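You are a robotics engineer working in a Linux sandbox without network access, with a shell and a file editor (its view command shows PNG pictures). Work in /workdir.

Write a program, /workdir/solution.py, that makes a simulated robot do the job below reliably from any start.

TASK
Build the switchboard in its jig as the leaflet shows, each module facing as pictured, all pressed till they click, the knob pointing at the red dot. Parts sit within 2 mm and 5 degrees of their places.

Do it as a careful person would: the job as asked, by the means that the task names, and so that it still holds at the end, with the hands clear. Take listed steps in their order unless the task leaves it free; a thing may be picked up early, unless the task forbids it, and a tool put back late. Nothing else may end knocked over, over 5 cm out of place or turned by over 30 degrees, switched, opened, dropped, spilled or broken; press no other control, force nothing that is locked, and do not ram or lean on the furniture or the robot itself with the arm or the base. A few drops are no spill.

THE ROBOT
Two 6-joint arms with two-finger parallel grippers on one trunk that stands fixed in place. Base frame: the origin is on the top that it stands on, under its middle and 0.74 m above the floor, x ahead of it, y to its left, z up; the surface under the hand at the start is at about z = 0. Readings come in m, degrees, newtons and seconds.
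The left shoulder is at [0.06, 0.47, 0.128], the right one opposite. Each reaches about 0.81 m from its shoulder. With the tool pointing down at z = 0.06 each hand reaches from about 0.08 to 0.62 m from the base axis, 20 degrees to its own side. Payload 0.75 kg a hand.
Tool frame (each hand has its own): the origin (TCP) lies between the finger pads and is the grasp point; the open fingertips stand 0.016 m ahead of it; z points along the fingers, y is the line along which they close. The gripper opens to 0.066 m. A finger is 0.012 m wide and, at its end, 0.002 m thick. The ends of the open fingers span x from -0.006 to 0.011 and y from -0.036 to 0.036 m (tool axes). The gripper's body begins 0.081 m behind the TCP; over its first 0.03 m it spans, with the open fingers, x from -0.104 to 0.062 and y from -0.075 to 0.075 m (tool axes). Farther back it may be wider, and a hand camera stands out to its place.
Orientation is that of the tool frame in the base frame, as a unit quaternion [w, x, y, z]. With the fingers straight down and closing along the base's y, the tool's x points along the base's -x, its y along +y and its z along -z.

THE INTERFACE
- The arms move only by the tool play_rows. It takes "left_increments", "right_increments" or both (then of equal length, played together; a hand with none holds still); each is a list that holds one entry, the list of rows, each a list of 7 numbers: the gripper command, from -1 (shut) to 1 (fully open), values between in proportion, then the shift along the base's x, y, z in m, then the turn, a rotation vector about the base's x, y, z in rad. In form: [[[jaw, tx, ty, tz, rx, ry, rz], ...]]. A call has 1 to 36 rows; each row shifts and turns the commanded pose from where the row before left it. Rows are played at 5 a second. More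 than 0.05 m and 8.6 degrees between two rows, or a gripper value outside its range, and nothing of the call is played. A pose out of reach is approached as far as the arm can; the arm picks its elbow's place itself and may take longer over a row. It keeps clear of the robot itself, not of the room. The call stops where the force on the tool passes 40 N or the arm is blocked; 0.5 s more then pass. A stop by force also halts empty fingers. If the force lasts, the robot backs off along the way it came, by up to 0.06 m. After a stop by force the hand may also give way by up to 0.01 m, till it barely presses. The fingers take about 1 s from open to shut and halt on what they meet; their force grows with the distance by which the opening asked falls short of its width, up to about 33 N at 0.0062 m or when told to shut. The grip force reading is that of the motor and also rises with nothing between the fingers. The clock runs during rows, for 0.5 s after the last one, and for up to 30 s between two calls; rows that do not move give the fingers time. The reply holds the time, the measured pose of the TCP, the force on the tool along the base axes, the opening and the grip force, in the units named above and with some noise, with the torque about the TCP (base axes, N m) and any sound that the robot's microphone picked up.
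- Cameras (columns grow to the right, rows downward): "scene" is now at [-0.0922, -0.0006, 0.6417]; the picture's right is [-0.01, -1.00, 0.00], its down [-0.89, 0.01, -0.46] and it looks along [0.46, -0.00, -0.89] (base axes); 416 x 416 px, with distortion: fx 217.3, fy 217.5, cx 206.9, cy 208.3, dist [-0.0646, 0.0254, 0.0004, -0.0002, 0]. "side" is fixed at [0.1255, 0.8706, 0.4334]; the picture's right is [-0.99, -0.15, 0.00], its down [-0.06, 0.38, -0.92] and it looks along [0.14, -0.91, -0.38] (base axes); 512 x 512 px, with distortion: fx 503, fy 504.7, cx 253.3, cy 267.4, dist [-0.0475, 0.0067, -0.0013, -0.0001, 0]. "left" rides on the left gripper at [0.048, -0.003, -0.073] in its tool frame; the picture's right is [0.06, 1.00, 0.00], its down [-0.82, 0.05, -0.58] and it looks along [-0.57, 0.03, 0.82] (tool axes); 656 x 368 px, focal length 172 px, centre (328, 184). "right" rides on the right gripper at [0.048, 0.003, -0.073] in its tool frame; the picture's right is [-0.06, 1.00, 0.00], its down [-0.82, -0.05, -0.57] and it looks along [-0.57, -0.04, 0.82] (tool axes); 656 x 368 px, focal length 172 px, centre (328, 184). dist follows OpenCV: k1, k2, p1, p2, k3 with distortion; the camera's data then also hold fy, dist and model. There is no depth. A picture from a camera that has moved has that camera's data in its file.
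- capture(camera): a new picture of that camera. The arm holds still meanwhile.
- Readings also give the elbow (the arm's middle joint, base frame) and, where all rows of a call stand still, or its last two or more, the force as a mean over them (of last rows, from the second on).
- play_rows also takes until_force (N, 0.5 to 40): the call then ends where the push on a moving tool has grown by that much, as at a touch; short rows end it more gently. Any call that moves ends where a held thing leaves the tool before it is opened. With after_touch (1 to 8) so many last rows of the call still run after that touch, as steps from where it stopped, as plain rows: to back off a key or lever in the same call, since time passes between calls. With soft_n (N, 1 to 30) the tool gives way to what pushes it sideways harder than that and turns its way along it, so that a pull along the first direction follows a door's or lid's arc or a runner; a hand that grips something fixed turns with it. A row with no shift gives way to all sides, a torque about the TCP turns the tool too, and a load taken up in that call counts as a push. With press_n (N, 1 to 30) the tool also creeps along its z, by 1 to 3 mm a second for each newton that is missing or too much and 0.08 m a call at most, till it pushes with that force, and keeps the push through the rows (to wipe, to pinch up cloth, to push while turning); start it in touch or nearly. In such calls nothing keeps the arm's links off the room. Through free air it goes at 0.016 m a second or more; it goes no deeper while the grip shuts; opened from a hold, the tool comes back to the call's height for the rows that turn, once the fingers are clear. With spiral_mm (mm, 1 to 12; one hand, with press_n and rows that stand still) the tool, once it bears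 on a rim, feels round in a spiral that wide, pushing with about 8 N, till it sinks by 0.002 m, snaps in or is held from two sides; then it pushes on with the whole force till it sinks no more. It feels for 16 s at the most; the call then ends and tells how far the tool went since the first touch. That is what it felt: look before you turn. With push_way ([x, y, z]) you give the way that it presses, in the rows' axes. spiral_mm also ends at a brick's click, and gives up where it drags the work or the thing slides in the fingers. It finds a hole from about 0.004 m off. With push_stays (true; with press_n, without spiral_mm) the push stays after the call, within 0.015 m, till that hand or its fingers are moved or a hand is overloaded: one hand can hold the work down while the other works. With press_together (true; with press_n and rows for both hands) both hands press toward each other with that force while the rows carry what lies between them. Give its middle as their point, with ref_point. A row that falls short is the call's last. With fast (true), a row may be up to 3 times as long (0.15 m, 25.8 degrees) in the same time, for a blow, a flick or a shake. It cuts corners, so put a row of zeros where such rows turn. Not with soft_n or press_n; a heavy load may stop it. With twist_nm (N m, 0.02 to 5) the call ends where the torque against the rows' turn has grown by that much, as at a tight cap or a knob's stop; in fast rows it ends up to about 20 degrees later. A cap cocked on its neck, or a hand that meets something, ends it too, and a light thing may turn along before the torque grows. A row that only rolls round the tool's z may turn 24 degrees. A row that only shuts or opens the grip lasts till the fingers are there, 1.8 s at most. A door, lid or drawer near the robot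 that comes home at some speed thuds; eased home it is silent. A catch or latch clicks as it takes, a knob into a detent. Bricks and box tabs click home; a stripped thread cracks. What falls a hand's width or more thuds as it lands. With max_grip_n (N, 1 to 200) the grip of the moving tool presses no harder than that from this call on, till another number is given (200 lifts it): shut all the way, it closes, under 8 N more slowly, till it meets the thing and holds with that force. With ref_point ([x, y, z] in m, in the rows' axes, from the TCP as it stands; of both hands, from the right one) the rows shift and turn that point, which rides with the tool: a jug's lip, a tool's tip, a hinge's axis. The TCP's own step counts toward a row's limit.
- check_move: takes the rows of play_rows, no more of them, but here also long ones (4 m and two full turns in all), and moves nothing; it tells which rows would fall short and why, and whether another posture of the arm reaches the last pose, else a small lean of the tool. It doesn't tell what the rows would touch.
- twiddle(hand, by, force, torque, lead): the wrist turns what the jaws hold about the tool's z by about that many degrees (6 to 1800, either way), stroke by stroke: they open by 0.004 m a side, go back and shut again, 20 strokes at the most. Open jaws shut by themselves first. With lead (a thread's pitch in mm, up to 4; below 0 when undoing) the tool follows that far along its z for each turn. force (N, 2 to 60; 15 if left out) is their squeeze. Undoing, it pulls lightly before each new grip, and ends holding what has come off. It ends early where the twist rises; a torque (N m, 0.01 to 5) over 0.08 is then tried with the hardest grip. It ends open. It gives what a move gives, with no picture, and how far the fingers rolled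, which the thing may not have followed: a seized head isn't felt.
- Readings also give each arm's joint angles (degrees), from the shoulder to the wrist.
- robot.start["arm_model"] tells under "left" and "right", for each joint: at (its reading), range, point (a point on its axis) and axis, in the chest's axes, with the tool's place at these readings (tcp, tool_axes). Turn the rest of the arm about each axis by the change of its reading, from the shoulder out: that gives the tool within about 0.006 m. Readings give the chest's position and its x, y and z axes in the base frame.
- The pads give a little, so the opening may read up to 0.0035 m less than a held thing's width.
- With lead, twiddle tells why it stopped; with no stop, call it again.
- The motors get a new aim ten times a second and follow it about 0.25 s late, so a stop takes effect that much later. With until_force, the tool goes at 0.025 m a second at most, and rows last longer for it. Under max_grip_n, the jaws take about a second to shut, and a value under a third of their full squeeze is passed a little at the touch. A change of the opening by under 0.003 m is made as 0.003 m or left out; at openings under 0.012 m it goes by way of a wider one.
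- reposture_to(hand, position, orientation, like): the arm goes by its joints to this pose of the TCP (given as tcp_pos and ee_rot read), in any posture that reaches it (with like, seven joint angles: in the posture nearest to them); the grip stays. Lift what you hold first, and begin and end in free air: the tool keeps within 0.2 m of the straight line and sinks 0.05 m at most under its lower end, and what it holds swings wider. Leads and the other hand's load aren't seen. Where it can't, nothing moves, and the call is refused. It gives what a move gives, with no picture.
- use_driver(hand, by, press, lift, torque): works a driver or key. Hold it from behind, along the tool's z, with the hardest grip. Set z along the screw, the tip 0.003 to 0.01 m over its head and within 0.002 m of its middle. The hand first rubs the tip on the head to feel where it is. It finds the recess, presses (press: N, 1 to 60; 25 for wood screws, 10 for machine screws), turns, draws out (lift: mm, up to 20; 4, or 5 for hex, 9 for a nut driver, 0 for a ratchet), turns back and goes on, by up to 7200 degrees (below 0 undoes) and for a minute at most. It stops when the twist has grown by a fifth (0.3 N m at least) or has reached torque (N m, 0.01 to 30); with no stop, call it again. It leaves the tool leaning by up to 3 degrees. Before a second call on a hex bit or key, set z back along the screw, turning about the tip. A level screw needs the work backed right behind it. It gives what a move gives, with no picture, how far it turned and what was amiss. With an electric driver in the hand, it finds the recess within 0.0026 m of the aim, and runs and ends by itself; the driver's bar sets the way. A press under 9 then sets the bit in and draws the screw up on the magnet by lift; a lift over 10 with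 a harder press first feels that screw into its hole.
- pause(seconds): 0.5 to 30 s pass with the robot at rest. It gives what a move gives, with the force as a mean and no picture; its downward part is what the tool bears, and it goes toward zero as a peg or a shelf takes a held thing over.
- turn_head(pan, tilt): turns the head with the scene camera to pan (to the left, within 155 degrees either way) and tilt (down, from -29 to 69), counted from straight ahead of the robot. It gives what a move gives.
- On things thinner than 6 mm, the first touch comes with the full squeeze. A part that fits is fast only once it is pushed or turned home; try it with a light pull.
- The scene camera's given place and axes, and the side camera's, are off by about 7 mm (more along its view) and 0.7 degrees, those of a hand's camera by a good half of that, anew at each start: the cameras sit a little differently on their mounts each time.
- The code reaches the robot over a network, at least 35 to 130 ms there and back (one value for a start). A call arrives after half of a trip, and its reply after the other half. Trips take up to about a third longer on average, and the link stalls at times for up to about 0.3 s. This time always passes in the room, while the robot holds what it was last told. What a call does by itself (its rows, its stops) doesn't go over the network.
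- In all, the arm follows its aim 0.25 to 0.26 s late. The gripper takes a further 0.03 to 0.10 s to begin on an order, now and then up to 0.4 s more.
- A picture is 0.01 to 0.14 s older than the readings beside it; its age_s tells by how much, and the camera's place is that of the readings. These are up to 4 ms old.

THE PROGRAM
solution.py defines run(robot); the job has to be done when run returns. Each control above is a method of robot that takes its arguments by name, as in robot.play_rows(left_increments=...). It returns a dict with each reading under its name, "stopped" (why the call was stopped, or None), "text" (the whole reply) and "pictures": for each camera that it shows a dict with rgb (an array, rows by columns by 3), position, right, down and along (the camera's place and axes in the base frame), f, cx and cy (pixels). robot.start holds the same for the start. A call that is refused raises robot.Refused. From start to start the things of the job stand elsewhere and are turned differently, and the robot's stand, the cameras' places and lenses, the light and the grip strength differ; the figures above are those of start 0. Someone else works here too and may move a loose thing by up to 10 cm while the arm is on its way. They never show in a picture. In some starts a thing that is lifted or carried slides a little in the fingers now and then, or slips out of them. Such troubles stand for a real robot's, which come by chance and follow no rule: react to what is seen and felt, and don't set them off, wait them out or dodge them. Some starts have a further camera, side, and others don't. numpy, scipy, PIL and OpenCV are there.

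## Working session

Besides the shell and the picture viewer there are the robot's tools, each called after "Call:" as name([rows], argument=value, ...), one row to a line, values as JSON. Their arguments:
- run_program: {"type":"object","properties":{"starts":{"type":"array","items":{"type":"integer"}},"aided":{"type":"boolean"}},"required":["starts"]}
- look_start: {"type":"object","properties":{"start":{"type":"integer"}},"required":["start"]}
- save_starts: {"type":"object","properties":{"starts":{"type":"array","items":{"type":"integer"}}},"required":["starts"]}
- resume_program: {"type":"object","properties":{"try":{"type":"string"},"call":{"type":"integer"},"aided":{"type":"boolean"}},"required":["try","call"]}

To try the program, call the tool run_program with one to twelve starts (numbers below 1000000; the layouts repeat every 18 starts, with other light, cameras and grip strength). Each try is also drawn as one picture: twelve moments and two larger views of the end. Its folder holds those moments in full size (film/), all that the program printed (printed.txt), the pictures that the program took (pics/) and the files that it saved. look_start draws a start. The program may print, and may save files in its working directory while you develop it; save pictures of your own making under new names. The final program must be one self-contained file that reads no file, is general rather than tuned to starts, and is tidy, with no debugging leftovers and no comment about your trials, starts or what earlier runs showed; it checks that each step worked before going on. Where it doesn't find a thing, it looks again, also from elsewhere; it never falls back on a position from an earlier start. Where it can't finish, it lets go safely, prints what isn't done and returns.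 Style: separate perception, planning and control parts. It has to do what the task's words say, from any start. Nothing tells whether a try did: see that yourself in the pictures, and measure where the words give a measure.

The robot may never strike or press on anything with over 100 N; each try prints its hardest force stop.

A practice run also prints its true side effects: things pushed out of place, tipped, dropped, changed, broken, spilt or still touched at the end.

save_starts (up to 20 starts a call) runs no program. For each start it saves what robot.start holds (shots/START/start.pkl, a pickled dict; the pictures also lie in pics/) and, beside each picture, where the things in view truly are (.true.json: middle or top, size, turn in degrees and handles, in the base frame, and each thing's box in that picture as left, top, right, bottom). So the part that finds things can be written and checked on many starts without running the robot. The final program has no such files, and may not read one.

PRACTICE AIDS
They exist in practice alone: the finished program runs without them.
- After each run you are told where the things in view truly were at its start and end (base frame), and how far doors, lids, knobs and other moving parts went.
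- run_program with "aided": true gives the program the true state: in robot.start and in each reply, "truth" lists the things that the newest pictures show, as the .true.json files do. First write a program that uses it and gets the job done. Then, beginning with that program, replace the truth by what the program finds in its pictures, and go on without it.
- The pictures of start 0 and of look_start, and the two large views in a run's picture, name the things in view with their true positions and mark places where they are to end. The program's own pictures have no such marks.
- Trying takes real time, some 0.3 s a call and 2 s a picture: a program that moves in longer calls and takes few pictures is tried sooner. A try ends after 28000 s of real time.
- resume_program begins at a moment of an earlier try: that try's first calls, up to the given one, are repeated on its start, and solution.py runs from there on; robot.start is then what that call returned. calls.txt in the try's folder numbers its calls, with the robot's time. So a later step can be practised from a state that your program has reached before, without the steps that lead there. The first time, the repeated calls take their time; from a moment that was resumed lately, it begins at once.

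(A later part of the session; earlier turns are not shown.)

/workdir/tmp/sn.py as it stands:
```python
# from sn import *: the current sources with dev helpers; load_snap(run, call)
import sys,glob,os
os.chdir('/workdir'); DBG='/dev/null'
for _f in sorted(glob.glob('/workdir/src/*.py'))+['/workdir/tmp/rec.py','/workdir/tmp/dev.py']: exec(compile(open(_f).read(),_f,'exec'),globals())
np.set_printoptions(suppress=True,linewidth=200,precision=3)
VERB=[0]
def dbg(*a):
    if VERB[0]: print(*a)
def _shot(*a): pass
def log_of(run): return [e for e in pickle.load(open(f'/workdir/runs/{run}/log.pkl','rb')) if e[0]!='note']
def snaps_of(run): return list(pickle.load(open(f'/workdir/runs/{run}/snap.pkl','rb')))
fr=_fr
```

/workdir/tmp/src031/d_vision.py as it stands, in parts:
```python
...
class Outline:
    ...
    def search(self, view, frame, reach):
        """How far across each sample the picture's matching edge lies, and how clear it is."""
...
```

```bash
cd /workdir && cat src/e_search.py
```

```text
# ======================================================================================
# Perception: searching a picture for things by their paints
# ======================================================================================

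class Part:
    """A thing on the bench: its kind, its pose and how well its last picture bore them out."""

    def __init__(self, kind, frame, score=0.0):
        self.kind, self.frame, self.score = kind, frame, score

    @property
    def shape(self):
        return SHAPES[self.kind]

    @property
    def middle(self):
        return carry(self.frame, self.shape.centre)

    @property
    def solid(self):
        return self.shape, self.frame

    @property
    def hull(self):
        return self.shape.hull.placed(self.frame)


def expected_tints(paint, lit):
    return np.where(np.asarray(lit)[..., None], LIT_TINTS[paint], SHADED_TINTS[paint])


def likeness(tints, paint, lit):
    """From 0 to 1, how well tints suit a paint; paint and lit may be arrays like the tints."""
    return 1 / (1 + (np.sum(((tints - expected_tints(paint, lit)) / TINT_SPREADS[paint]) ** 2, axis=-1) / 5) ** 2)


def greenness(tints):
    """From 0 to 1, how surely tints are those of the table, whose sheen varies."""
    return np.clip((0.24 - tints[..., 0]) / 0.1, 0, 1) * np.clip((0.25 - tints[..., 1]) / 0.1, 0, 1)


def lattice(low, high, cell, height):
    """Points on a level plane, rows along x and columns along y."""
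    xs, ys = (np.arange(a, b, cell) for a, b in zip(low, high))
    return np.stack(np.broadcast_arrays(xs[:, None], ys, height), axis=-1)


def sweep(view, kind, frames, reach, cell):
    """Slides a kind from each of these poses by up to reach in x and y; the best fits come first."""
    shape = SHAPES[kind]
    corners = np.array([carry(frame, shape.corners) for frame in frames]).reshape(-1, 3)
    height = np.percentile(corners[:, 2], 70)
    cast = view.eye + (corners - view.eye) * (height - view.eye[2]) / np.minimum(corners[:, 2:] - view.eye[2], -0.02)
    steps, rim = int(reach / cell) + 1, 3
    pad = (steps + rim) * cell
    points = lattice(cast.min(0)[:2] - pad, cast.max(0)[:2] + pad, cell, height)
    tints, seen = view.tints_at(points)
    inner = points[steps:-steps, steps:-steps]
    rays = unit(inner.reshape(-1, 3) - view.eye)
    layers, found = {}, []
    not_table = np.float32(seen * (1 - greenness(tints)))
    for frame in frames:
        _, paint, upward = (a.reshape(inner.shape[:2]) for a in trace(view.eye, rays, [(shape, frame)]))
        covered = np.uint8(paint != TABLE)
        around = cv2.dilate(covered, np.ones((2 * rim + 1,) * 2)) - cv2.dilate(covered, np.ones((3, 3)))
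        score = -0.5 * cv2.matchTemplate(not_table, np.float32(around), cv2.TM_CCORR)
        code = (2 * paint + (upward > 0.6)) * covered
        for key in np.unique(code[code > 0]):
            if key not in layers:
                layers[key] = np.float32(seen * (2 * likeness(tints, key // 2, key % 2 == 1) - 0.8))
            score += cv2.matchTemplate(layers[key], np.float32(code == key), cv2.TM_CCORR)
        best = np.unravel_index(score.argmax(), score.shape)
        found.append(Part(kind, shifted(frame, np.r_[np.subtract(best, steps) * cell, 0]), score[best] * cell ** 2))
    return sorted(found, key=lambda part: -part.score)


def paint_score(view, part, others=()):
    """The pixels that bear a part out less those against it, and how many it should cover."""
    corners = view.project(carry(part.frame, part.shape.corners))
    low, high = np.clip([corners.min(0), corners.max(0) + 1], 0, view.hidden.shape[::-1]).astype(int)
    stride = 1 + int(np.prod(high - low) > 20000)
    pixels = np.stack(np.meshgrid(*(np.arange(a, b, stride) for a, b in zip(low, high))), axis=-1).reshape(-1, 2)
    pixels = pixels[view.shows(pixels)]
    if len(pixels) == 0:
        return 0.0, 0
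    rays = view.rays(pixels)
    distance, paint, upward = trace(view.eye, rays, [part.solid])
    own = distance < trace(view.eye, rays, others)[0]
    if not own.any():
        return 0.0, 0
    tints, paint, lit = view.tints[pixels[own, 1], pixels[own, 0]], paint[own], upward[own] > 0.6
    cast = np.median(tints - expected_tints(paint, lit), axis=0)
    tints = tints - np.clip(cast, -0.5 * MOST_COLOUR_CAST, MOST_COLOUR_CAST)
    match = np.maximum(likeness(tints, paint, lit), 0.9 * likeness(tints, paint, ~lit))
    if (paint == WHITE).any():
        redness = np.clip((tints[:, 0] - np.median(tints[paint == WHITE, 0]) - 0.08) / 0.15, 0, 1)
        match = np.where(paint == RED, 1.7 * redness - 0.2, np.where(paint == WHITE, match - redness ** 2, match))
    return float(np.sum(2 * match - 1)) * stride ** 2, int(own.sum()) * stride ** 2


def shows_face(view, part):
    return part.frame[:3, 2] @ unit(view.eye - part.middle) > 0.4


def shows_whole(view, part):
    return view.shows(view.project(part.hull.corners), margin=6).all()


def read_marks(view, part, others=(), loyalty=0.0):
    """Of the part's lookalikes, the one whose marks the view shows; loyalty is the part's own lead in pixels."""
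    options = [Part(kind, part.frame @ flat_pose(0, 0, 0, angle)) for kind, angle in lookalikes(part.kind)]
    for option in options:
        same = option.kind == part.kind and np.allclose(option.frame, part.frame)
        option.score = paint_score(view, option, others)[0] + loyalty * same
    return max(options, key=lambda option: option.score)


def judged(view, kind, fit, others):
    """The part of a fit, scored by its edges and its paints."""
    votes, area = paint_score(view, Part(kind, fit.frame), others)
    return Part(kind, fit.frame, fit.agreement + 0.4 * votes / max(area, 1))


def rough_guesses(view, kinds, rests, place, reach):
    """The poses near a place in which parts of these kinds best match the paints in a view."""
    guesses = []
    for kind, rest in product(kinds, rests):
        big = SHAPES[kind].radius > SMALL
        level = rest in ("upright", "face down")
        yaws = np.arange(0, 181 if level and kind != "knob" else 360, 4 if big else 15) * DEG
        cell = (4 if big else 1.2 if kind == "knob" else 2.5) * MM
        guesses += sweep(view, kind, resting(kind, rest, place, yaws), reach, cell)[:1 if len(kinds) > 1 else 3]
    return sorted(guesses, key=lambda part: -part.score)[:6]


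def recognise(view, kinds, place, reach, others=()):
    """The part of one of these kinds that is best seen resting within reach of a place, or None."""
    best = Part(None, None, 1.02)
    usual = ("upright", "left side") if kinds[0] in MODULE_KINDS else ("upright",)
    fallen = ("near end", "face down") if kinds[0] in MODULE_KINDS else ("face down",) * (kinds[0] == "knob")
    for rests in (usual, fallen):
        for guess in rough_guesses(view, kinds, rests, place, reach):
            part = guess
            for reaches in ((6, 4, 3), (4, 3, 2)):
                part = read_marks(view, part, others)
                fit = fit_edges(view, part.shape, part.frame, spread(4 * MM, 1 * DEG, 10 * DEG, 2 * MM), others, reaches)
                part.frame = fit.frame
            if fit.count > 12 and abs(part.middle[2] - guess.middle[2]) < 9 * MM:
                best = max(best, judged(view, part.kind, fit, others), key=lambda each: each.score)
        if best.score > 1.2:
            break
    return best if best.kind else None


def find_large(view, kind, middle, reach):
    """The jig, grid or plate in a view from afar, standing on the table, or None."""
    rough = sweep(view, kind, resting(kind, "upright", middle, np.arange(0, 180, 4) * DEG), reach, 5 * MM)[0]
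    yaws = yaw_of(rough.frame) + np.arange(-6, 7, 1.5) * DEG
    near = sweep(view, kind, resting(kind, "upright", rough.frame[:3, 3], yaws), 0.03, 2.5 * MM)[0]
    fit = fit_edges(view, near.shape, near.frame, spread(5 * MM, 0.3 * DEG, 3 * DEG, 0.5 * MM), reaches=(3, 2, 2))
    near.frame = flat_pose(*fit.frame[:2, 3], 0, yaw_of(fit.frame))
    return near if fit.agreement > 0.6 and near.score > 0 else None


def find_leaflet(view, jig):
    """The pose of the foot of the leaflet, y pointing away from the jig, which it faces; or None."""
    along = np.linspace(-0.2, 0.2, 15)
    sheet = np.r_[[(x, 0, 0.012) for x in along], [(x, 0, z) for x in (-0.203, 0.203) for z in (0.03, 0.06, 0.1)]]
    table = [(x, -0.012, 0) for x in along] + [(x, y, 0) for x in (-0.224, 0.224) for y in (0, 0.01, 0.02)]
    points = np.r_[carry(LEAFLET_LEAN, sheet), table]
    shifts = lattice((-0.3, 0.08), (0.3, 0.5), 8 * MM, 0).reshape(-1, 1, 3)
    best, foot = 0.4, None
    for side in (0, np.pi):
        front = jig @ flat_pose(0, 0, 0, side)
        for yaw in np.arange(-18, 19, 3) * DEG:
            tints, seen = view.tints_at(carry(front, points @ turn(Z * yaw).T + shifts))
            green = greenness(tints)
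            paper = (1 - green) * np.clip(0.6 + tints[..., 2], 0, 1)
            score = (np.mean((seen * paper)[:, :len(sheet)], axis=1) * np.mean((seen * green)[:, len(sheet):], axis=1))
            if score.max() > best:
                best, foot = score.max(), front @ flat_pose(*shifts[score.argmax(), 0], yaw)
    if foot is None:
        return None
    shape = Shape([box(span(LEAFLET_SIZE[0]), (0, 1), (0, LEAFLET_SIZE[1]), "white", frame=LEAFLET_LEAN)], 5.0)
    shape.keep_edges(shape.points[:, 2] < 0.1)
    fit = fit_edges(view, shape, foot, spread(15 * MM, 0.1 * DEG, 3 * DEG, 0.2 * MM), reaches=(6, 4, 3, 2))
    return fit.frame if fit.agreement > 0.5 else foot


class TopView:
    """A view laid out on the table, less what known prisms cover: where it is bare, what stands on it."""

    CELL = 3 * MM

    def __init__(self, view, known, low=(-0.25, -0.75), high=(0.75, 0.75)):
        self.points = lattice(low, high, self.CELL, 0.012)
        tints, seen = view.tints_at(self.points)
        self.open = seen.copy()
        for prism in known:
            self.open[self.open] = ~prism.hides(view.eye, self.points[self.open], 6 * MM)
        self.bare = np.float32(seen * greenness(tints))
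        patches = cv2.morphologyEx(np.uint8(cv2.blur(self.bare, (5, 5)) > 0.7), cv2.MORPH_OPEN, np.ones((9, 9)))
        self.table = np.zeros_like(patches)
        if patches.any():
            cv2.fillConvexPoly(self.table, cv2.convexHull(cv2.findNonZero(patches)), 1)
        ground = cv2.medianBlur(np.uint8(np.clip(128 + 100 * tints * self.open[..., None], 0, 255)), 35)
        contrast = tints - (ground - 128.0) / 100
        self.light = np.clip(contrast[..., 2] - 0.2, 0, 0.6) * (1 - self.bare) / 0.6
        self.dark = np.clip(contrast[..., 0] / 0.2, 0, 1) * np.clip(0.3 - contrast[..., 2] / 0.4, 0, 1)

    def _mean(self, layer, inner, outer):
        """The mean of a layer over the open ground in a ring round each cell."""
        count = int(outer / self.CELL)
        distance = np.hypot(*np.mgrid[-count:count + 1, -count:count + 1]) * self.CELL
        ring = np.float32((distance >= inner) & (distance <= outer))
        total, weight = (cv2.filter2D(np.float32(self.open * values), -1, ring) for values in (layer, 1))
        return total / np.maximum(weight, (0.3 if inner else 0.7) * ring.sum())

    def _peaks(self, score, least):
        score = cv2.GaussianBlur(score * self.table, (0, 0), 1.5)
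        peaks = np.argwhere((score == cv2.dilate(score, np.ones((19, 19)))) & (score > least))
        return [(float(score[i, j]), self.points[i, j] * (1, 1, 0)) for i, j in peaks]

    def table_places(self, spacing):
        """Evenly spaced places that lie well within the table."""
        inside = cv2.erode(self.table, np.ones((41, 41)), borderValue=0) > 0
        step = round(spacing / self.CELL)
        return self.points[::step, ::step][inside[::step, ::step]] * (1, 1, 0)

    def light_specks(self):
        """Scores and places of what may be modules."""
        return self._peaks(self._mean(self.light, 0, 0.018) * self._mean(self.bare, 0.04, 0.052) ** 2, 0.04)

    def dark_specks(self):
        """Scores and places of what may be the knob."""
        alone = (1 - np.minimum(8 * self._mean(self.light, 0, 0.03), 0.8)) * cv2.erode(self.table, np.ones((13, 13)))
        return self._peaks(self._mean(self.dark, 0, 0.012) * self._mean(self.bare, 0.021, 0.03) ** 2 * alone, 0.04)
```

```bash
cd /workdir/tmp && cat > s3.py <<'E'
from sn import *
import re,collections
sc=collections.defaultdict(list)
for d in sorted(glob.glob('/workdir/runs/0[23][0-9]_start*')):
    run=os.path.basename(d)
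    if not os.path.exists(d+'/dbg.txt') or not os.path.exists(d+'/log.pkl'): continue
    T=open(d+'/dbg.txt').read().splitlines()
    if run>'030':
      for l in T:
        m=re.search(r'refit (\w+) -> \w+ ([\d.]+)',l)
        if m: sc[m[1]].append(float(m[2]))
    if not any('was stopped' in l for l in T): continue
    L=log_of(run)
    for n,e in enumerate(L):
        if e[0]=='play_rows' and isinstance(e[2],dict) and e[2]['stopped'] and 'left the tool' in e[2]['stopped']:
            side=list(e[1])[0].split('_')[0]
            prev=[l for l in T if l.startswith('#') and int(l.split()[0][1:])<n]
            grip=[l for l in prev if 'jaw 0' in l]; what=[l for l in prev if re.search('PICK|SEAT|PUT',l)]
            if not grip: continue
            print(run,n,what[-1].split()[2:5],'dt',e[2]['clock']-float(grip[-1].split()[1][:-1]),np.array(e[2][side+'_tcp_pos']),e[2].get('heard'),'grips',len(grip))
for k,v in sc.items(): print(k,len(v),np.percentile(v,[0,1,3,5,10,25,50]).round(2))
E
python3 s3.py
```

```text
022_start1 53 ['SEAT', 'left', 'grid'] dt 3.200000000000003 [0.21  0.245 0.059] None grips 1
025_start23 53 ['SEAT', 'left', 'grid'] dt 4.5 [0.187 0.236 0.086] None grips 1
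025_start23 150 ['PUT', 'left', 'rocker'] dt 7.099999999999994 [0.229 0.224 0.125] None grips 6
025_start31 418 ['SEAT', 'right', 'plate'] dt 7.5 [ 0.364 -0.095  0.099] None grips 16
025_start35 57 ['SEAT', 'left', 'grid'] dt 4.099999999999994 [0.202 0.217 0.12 ] None grips 1
027_start21 59 ['PUT', 'left', 'grid'] dt 9.599999999999994 [0.203 0.044 0.057] None grips 1
027_start36 457 ['PUT', 'left', 'plate'] dt 6.100000000000023 [0.355 0.264 0.12 ] thud grips 16
030_start106 138 ['PICK', 'right', 'rocker'] dt 1.6999999999999886 [ 0.14  -0.079  0.064] None grips 5
031_start116 53 ['PICK', 'left', 'grid'] dt 2.200000000000003 [0.103 0.258 0.054] None grips 1
031_start116 81 ['PICK', 'right', 'grid'] dt 1.5 [0.227 0.123 0.056] None grips 3
031_start122 56 ['SEAT', 'right', 'grid'] dt 5.0 [ 0.37  -0.129  0.087] None grips 1
037_start134 350 ['SEAT', 'right', 'plate'] dt 4.399999999999977 [ 0.339 -0.067  0.126] None grips 15
039_start137 292 ['SEAT', 'right', 'regulator'] dt 9.100000000000023 [ 0.289 -0.02   0.105] None grips 12
grid 226 [0.57 0.6  0.65 0.68 0.76 0.88 0.97]
pilot 242 [0.58 0.59 0.68 0.72 0.75 0.83 0.94]
rocker 728 [0.57 0.73 0.78 0.81 0.84 0.89 0.94]
regulator 103 [0.82 0.82 0.86 0.86 0.88 0.92 0.97]
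outlet 97 [0.77 0.8  0.84 0.86 0.88 0.9  0.97]
plate 157 [0.94 0.94 0.95 0.96 0.96 0.98 0.99]
knob 85 [0.54 0.55 0.61 0.67 0.69 0.76 0.93]
```

```bash
cd /workdir && cat src/a_head.py src/b_shape.py; cat tmp/dv.py
```

```text
"""Builds the switchboard in its jig with two soft arms and their hand cameras."""
from contextlib import suppress
from copy import copy
from functools import cache, cached_property
from itertools import product

import cv2
import numpy as np
from scipy.spatial.transform import Rotation

MM = 1e-3
DEG = np.pi / 180
X, Y, Z = np.eye(3)


# ======================================================================================
# Geometry: poses are 4 x 4 matrices, lengths metres, angles radians
# ======================================================================================

def turn(vector):
    """The rotation matrix of a rotation vector."""
    return Rotation.from_rotvec(vector).as_matrix()


def turn_vector(matrix):
    """The rotation vector of a rotation matrix."""
    return Rotation.from_matrix(matrix).as_rotvec()


def pose(position=(0, 0, 0), rotation=np.eye(3)):
    """A pose, or an array of poses from arrays of positions and rotations."""
    position = np.asarray(position, float)
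    result = np.zeros(np.broadcast_shapes(position.shape[:-1], rotation.shape[:-2]) + (4, 4))
    result[..., :3, :3], result[..., :3, 3], result[..., 3, 3] = rotation, position, 1
    return result


def flat_pose(x, y, z, yaw):
    return pose((x, y, z), turn(Z * yaw))


def inverse(frame):
    return pose(-frame[:3, :3].T @ frame[:3, 3], frame[:3, :3].T)


def carry(frame, points):
    return np.asarray(points) @ frame[:3, :3].T + frame[:3, 3]


def difference(target, source):
    """The shift and turn, along the base axes, that take source to target."""
    rotation = target[..., :3, :3] @ np.swapaxes(source[..., :3, :3], -1, -2)
    return np.concatenate([target[..., :3, 3] - source[..., :3, 3], turn_vector(rotation)], axis=-1)


def moved(frame, step):
    """The frame after a shift and a turn about its own origin, both along the base axes."""
    return pose(frame[..., :3, 3] + step[..., :3], turn(step[..., 3:]) @ frame[..., :3, :3])


def shifted(frame, shift):
    return pose(frame[..., :3, 3] + shift, frame[..., :3, :3])


def straight_path(start, end, stride, swing=6 * DEG):
    """Poses from just after start to end, at most a stride and a swing apart."""
    step = difference(end, start)
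    count = int(np.ceil(max(length(step[:3]) / stride, length(step[3:]) / swing, 1)))
    return moved(start, np.outer(np.arange(1, count + 1) / count, step))


def yaw_of(frame):
    """The heading of a thing, taken from its y axis, which is level in every resting pose."""
    return np.arctan2(-frame[0, 1], frame[1, 1])


def wrap(angle, period=2 * np.pi):
    return (angle + period / 2) % period - period / 2


def unit(vectors):
    vectors = np.asarray(vectors, float)
    return vectors / np.maximum(np.linalg.norm(vectors, axis=-1, keepdims=True), 1e-12)


def length(vector):
    return float(np.linalg.norm(vector))
# ======================================================================================
# Shapes: things are sets of painted convex prisms
# ======================================================================================

# A paint's colour; its tint (see View.tints) facing up and in shade; how far these tints stray.
PAINTS = {
    "table": ((58, 100, 80), (0.04, 0.01, -0.05), (0.04, 0.01, -0.05), (0.14, 0.06, 0.30)),
    "white": ((185, 190, 186), (0.40, 0.13, 1.00), (0.35, 0.10, 0.50), (0.10, 0.06, 0.30)),
    "dark": ((40, 42, 48), (0.34, 0.18, -0.50), (0.22, 0.08, -1.20), (0.13, 0.08, 0.30)),
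    "red": ((135, 35, 35), (1.60, 0.10, -0.10), (1.50, 0.03, -0.70), (0.35, 0.15, 0.45)),
    "grey": ((108, 116, 126), (0.36, 0.20, 0.30), (0.10, 0.11, -0.80), (0.08, 0.05, 0.30)),
    "cream": ((200, 192, 150), (0.48, -0.06, 0.70), (0.32, -0.20, -0.40), (0.08, 0.06, 0.25)),
    "wood": ((140, 108, 62), (0.64, -0.24, 0.15), (0.73, -0.55, -0.50), (0.10, 0.14, 0.30)),
    "blue": ((42, 68, 120), (0.18, 0.47, 0.05), (0.30, 0.35, -0.80), (0.14, 0.10, 0.30)),
    "finger": ((12, 13, 13), (0.30, 0.10, -1.30), (0.30, 0.10, -1.30), (0.20, 0.10, 0.40)),
}
PAINT_INDEX = {name: index for index, name in enumerate(PAINTS)}
PAINT_COLOURS, LIT_TINTS, SHADED_TINTS, TINT_SPREADS = (np.array(column) for column in zip(*PAINTS.values()))
TABLE, WHITE, RED = (PAINT_INDEX[name] for name in ("table", "white", "red"))
TABLE_HUE, MOST_COLOUR_CAST = np.array([-0.48, -0.17]), np.array([0.16, 0.08, 0.6])


class Prism:
    """A convex solid between two outlines (anticlockwise, in mm) at heights zs, with round edges."""

    def __init__(self, lower, upper, zs, paint, fillet=0.0, frame=np.eye(4)):
        count = len(lower)
        rings = [np.c_[outline, np.full(count, z)] for outline, z in zip((lower, upper), zs)]
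        self.corners = carry(frame, np.vstack(rings) * MM)
        self.paint = PAINT_INDEX[paint]
        self.fillet = fillet * MM
        sides = [(i, (i + 1) % count) for i in range(count)]
        self.faces = [[i, j, j + count, i + count] for i, j in sides]
        self.faces += [list(range(count))[::-1], list(range(count, 2 * count))]
        first = self.corners[[face[:3] for face in self.faces]]
        self.normals = unit(np.cross(first[:, 1] - first[:, 0], first[:, 2] - first[:, 1]))
        self.offsets = np.sum(self.normals * first[:, 0], axis=1)
        self.edges = []
        for i, j in sides:
            self.edges += [(i, j, i, count), (i + count, j + count, i, count + 1), (j, j + count, i, j)]

    def placed(self, frame):
        other = copy(self)
        other.corners, other.normals = carry(frame, self.corners), self.normals @ frame[:3, :3].T
        other.offsets = self.offsets + other.normals @ frame[:3, 3]
        return other

    def distance(self, points):
        """About how far outside an array of points lies; negative inside."""
        beyond = points @ self.normals.T - self.offsets
        return np.linalg.norm(np.maximum(beyond, 0), axis=-1) + np.minimum(beyond.max(axis=-1), 0)

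    def hides(self, eye, points, margin):
        """Which points the prism, grown by a margin, covers as seen from the eye."""
        slope = (points - eye) @ self.normals.T
        reach = (self.offsets + margin - self.normals @ eye) / np.where(slope == 0, 1e-12, slope)
        return np.where(slope < 0, reach, 0).max(axis=-1) < np.where(slope < 0, np.inf, reach).min(axis=-1)


def rectangle(xs, ys):
    (x0, x1), (y0, y1) = sorted(xs), sorted(ys)
    return [(x0, y0), (x1, y0), (x1, y1), (x0, y1)]


def box(xs, ys, zs, paint, fillet=0.0, frame=np.eye(4)):
    return Prism(rectangle(xs, ys), rectangle(xs, ys), zs, paint, fillet, frame)


def disc(centre, diameter, zs, paint, sides=10, fillet=0.0):
    angles = np.arange(sides) * 2 * np.pi / sides
    radius = diameter / 2 / np.cos(np.pi / sides)
    outline = np.c_[np.cos(angles), np.sin(angles)] * radius + centre
    return Prism(outline, outline, zs, paint, fillet)


def span(size):
    return -size / 2, size / 2


def beam(start, end, width):
    """A square bar of a width in mm between two points."""
    along = unit(np.subtract(end, start))
    across = unit(np.cross(along, X if abs(along[0]) < 0.9 else Y))
    frame = pose(start, np.c_[across, np.cross(along, across), along])
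    return box(span(width), span(width), (0, length(np.subtract(end, start)) / MM), "dark", frame=frame)


class Shape:
    """Prisms joined into one rigid thing, with points sampled along all their edges."""

    def __init__(self, prisms, spacing=2.0):
        self.prisms = prisms
        self.normals = np.vstack([prism.normals for prism in prisms])
        self.offsets = np.concatenate([prism.offsets for prism in prisms])
        self.first_face = np.cumsum([0] + [len(prism.normals) for prism in prisms])[:-1]
        self.face_paint = np.concatenate([np.full(len(p.normals), p.paint) for p in prisms])
        self.corners = np.vstack([prism.corners for prism in prisms])
        self.centre, self.half = (self.corners.min(0) + self.corners.max(0)) / 2, np.ptp(self.corners, axis=0) / 2
        self.radius = np.linalg.norm(self.corners - self.centre, axis=1).max()
        self.hull = box(*np.c_[self.corners.min(0), self.corners.max(0)] / MM, "dark")
        samples = []
        for prism in prisms:
            for i, j, left, right in prism.edges:
                edge = prism.corners[j] - prism.corners[i]
                if length(edge) < 0.4 * MM:
                    continue
                count = max(1, round(length(edge) / (spacing * MM)))
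                for share in (np.arange(count) + 0.5) / count:
                    samples.append(np.r_[prism.corners[i] + share * edge, unit(edge),
                                         prism.normals[left], prism.normals[right], prism.fillet])
        self.points, self.tangents, self.left, self.right, self.fillets = np.split(
            np.array(samples), [3, 6, 9, 12], axis=1)

    def keep_edges(self, wanted):
        self.points, self.tangents, self.left, self.right, self.fillets = (
            column[wanted] for column in (self.points, self.tangents, self.left, self.right, self.fillets))

    def cast(self, origin, rays):
        """For unit rays from one origin: the distance to the shape (inf: a miss), the face hit."""
        distance, face = np.full(len(rays), np.inf), np.zeros(len(rays), int)
        towards = self.centre - origin
        near = np.flatnonzero(towards @ towards - (rays @ towards) ** 2 < self.radius ** 2)
        if len(near) == 0:
            return distance, face
        slope = rays[near] @ self.normals.T
        slope[np.abs(slope) < 1e-12] = 1e-12
        reach = (self.offsets - self.normals @ origin) / slope
        entering = np.where(slope < 0, reach, -np.inf)
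        enter = np.maximum.reduceat(entering, self.first_face, axis=1)
        leave = np.minimum.reduceat(np.where(slope > 0, reach, np.inf), self.first_face, axis=1)
        distance[near] = np.where((enter < leave) & (enter > 0), enter, np.inf).min(axis=1)
        face[near] = np.argmax(entering == distance[near, None], axis=1)
        return distance, face

    def edge_points(self, eye):
        """Where the edge samples appear from the eye, allowing for the rounding; which face it."""
        sight = eye - self.points
        left_seen = np.sum(self.left * sight, axis=1) > 0
        right_seen = np.sum(self.right * sight, axis=1) > 0
        outward = unit(self.left + self.right)
        grazing = unit(np.cross(self.tangents, sight))
        grazing *= np.sign(np.sum(grazing * outward, axis=1, keepdims=True))
        bulge = np.where((left_seen & right_seen)[:, None], outward, grazing)
        inset = outward / np.sum(outward * self.left, axis=1, keepdims=True)
        return self.points + self.fillets * (bulge - inset), left_seen | right_seen
import pickle,numpy as np,sys,glob,cv2
_g={}
for _n in sorted(glob.glob('/workdir/src/*.py'))+['/workdir/tmp/rec.py','/workdir/tmp/xlib.py']: exec(compile(open(_n).read(),_n,'exec'),_g)
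globals().update(_g)
np.set_printoptions(precision=2,suppress=True,linewidth=200,sign=' ')
def read_pose(r, side):
    w,x,y,z = r[side+'_ee_rot']; return pose(r[side+'_tcp_pos'], Rotation.from_quat([x,y,z,w]).as_matrix())
def unpack(r):
    r=dict(r)
    if r.get('pictures'): r['pictures']={k:{**p,'rgb':cv2.imdecode(np.frombuffer(p['rgb'],np.uint8),1)} for k,p in r['pictures'].items()}
    return r
def load(run): return pickle.load(open(f'/workdir/runs/{run}/log.pkl','rb'))
def sheet(ims,cols,out='/workdir/tmp/a.png'):
    h=max(i.shape[0] for i in ims); w=max(i.shape[1] for i in ims)
    ims=[cv2.copyMakeBorder(np.ascontiguousarray(i),0,h-i.shape[0],0,w-i.shape[1],0) for i in ims]
    while len(ims)%cols: ims.append(np.zeros_like(ims[0]))
    cv2.imwrite(out,np.vstack([np.hstack(ims[i:i+cols]) for i in range(0,len(ims),cols)]))
def draw(view,things,sc=2,gamma=0.6):
    im=cv2.resize((255*(view.rgb/255)**gamma).astype(np.uint8),None,fx=sc,fy=sc,interpolation=cv2.INTER_CUBIC)
    for i,(sh,fr) in enumerate(things):
        o=Outline(view,sh,fr,[t for j,t in enumerate(things) if j!=i])
        if len(o)==0: continue
        px,_=o.in_picture(view,fr); off,cl=o.search(view,fr,2)
        for u,a,c in zip(px,off,cl):
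            cv2.circle(im,tuple(np.round(((u+.5)*sc-.5)*8).astype(int)),8,(255,255,0) if abs(a)<.9 and c>.35 else (255,0,0),-1,cv2.LINE_AA,3)
    return im[:,:,::-1]
```

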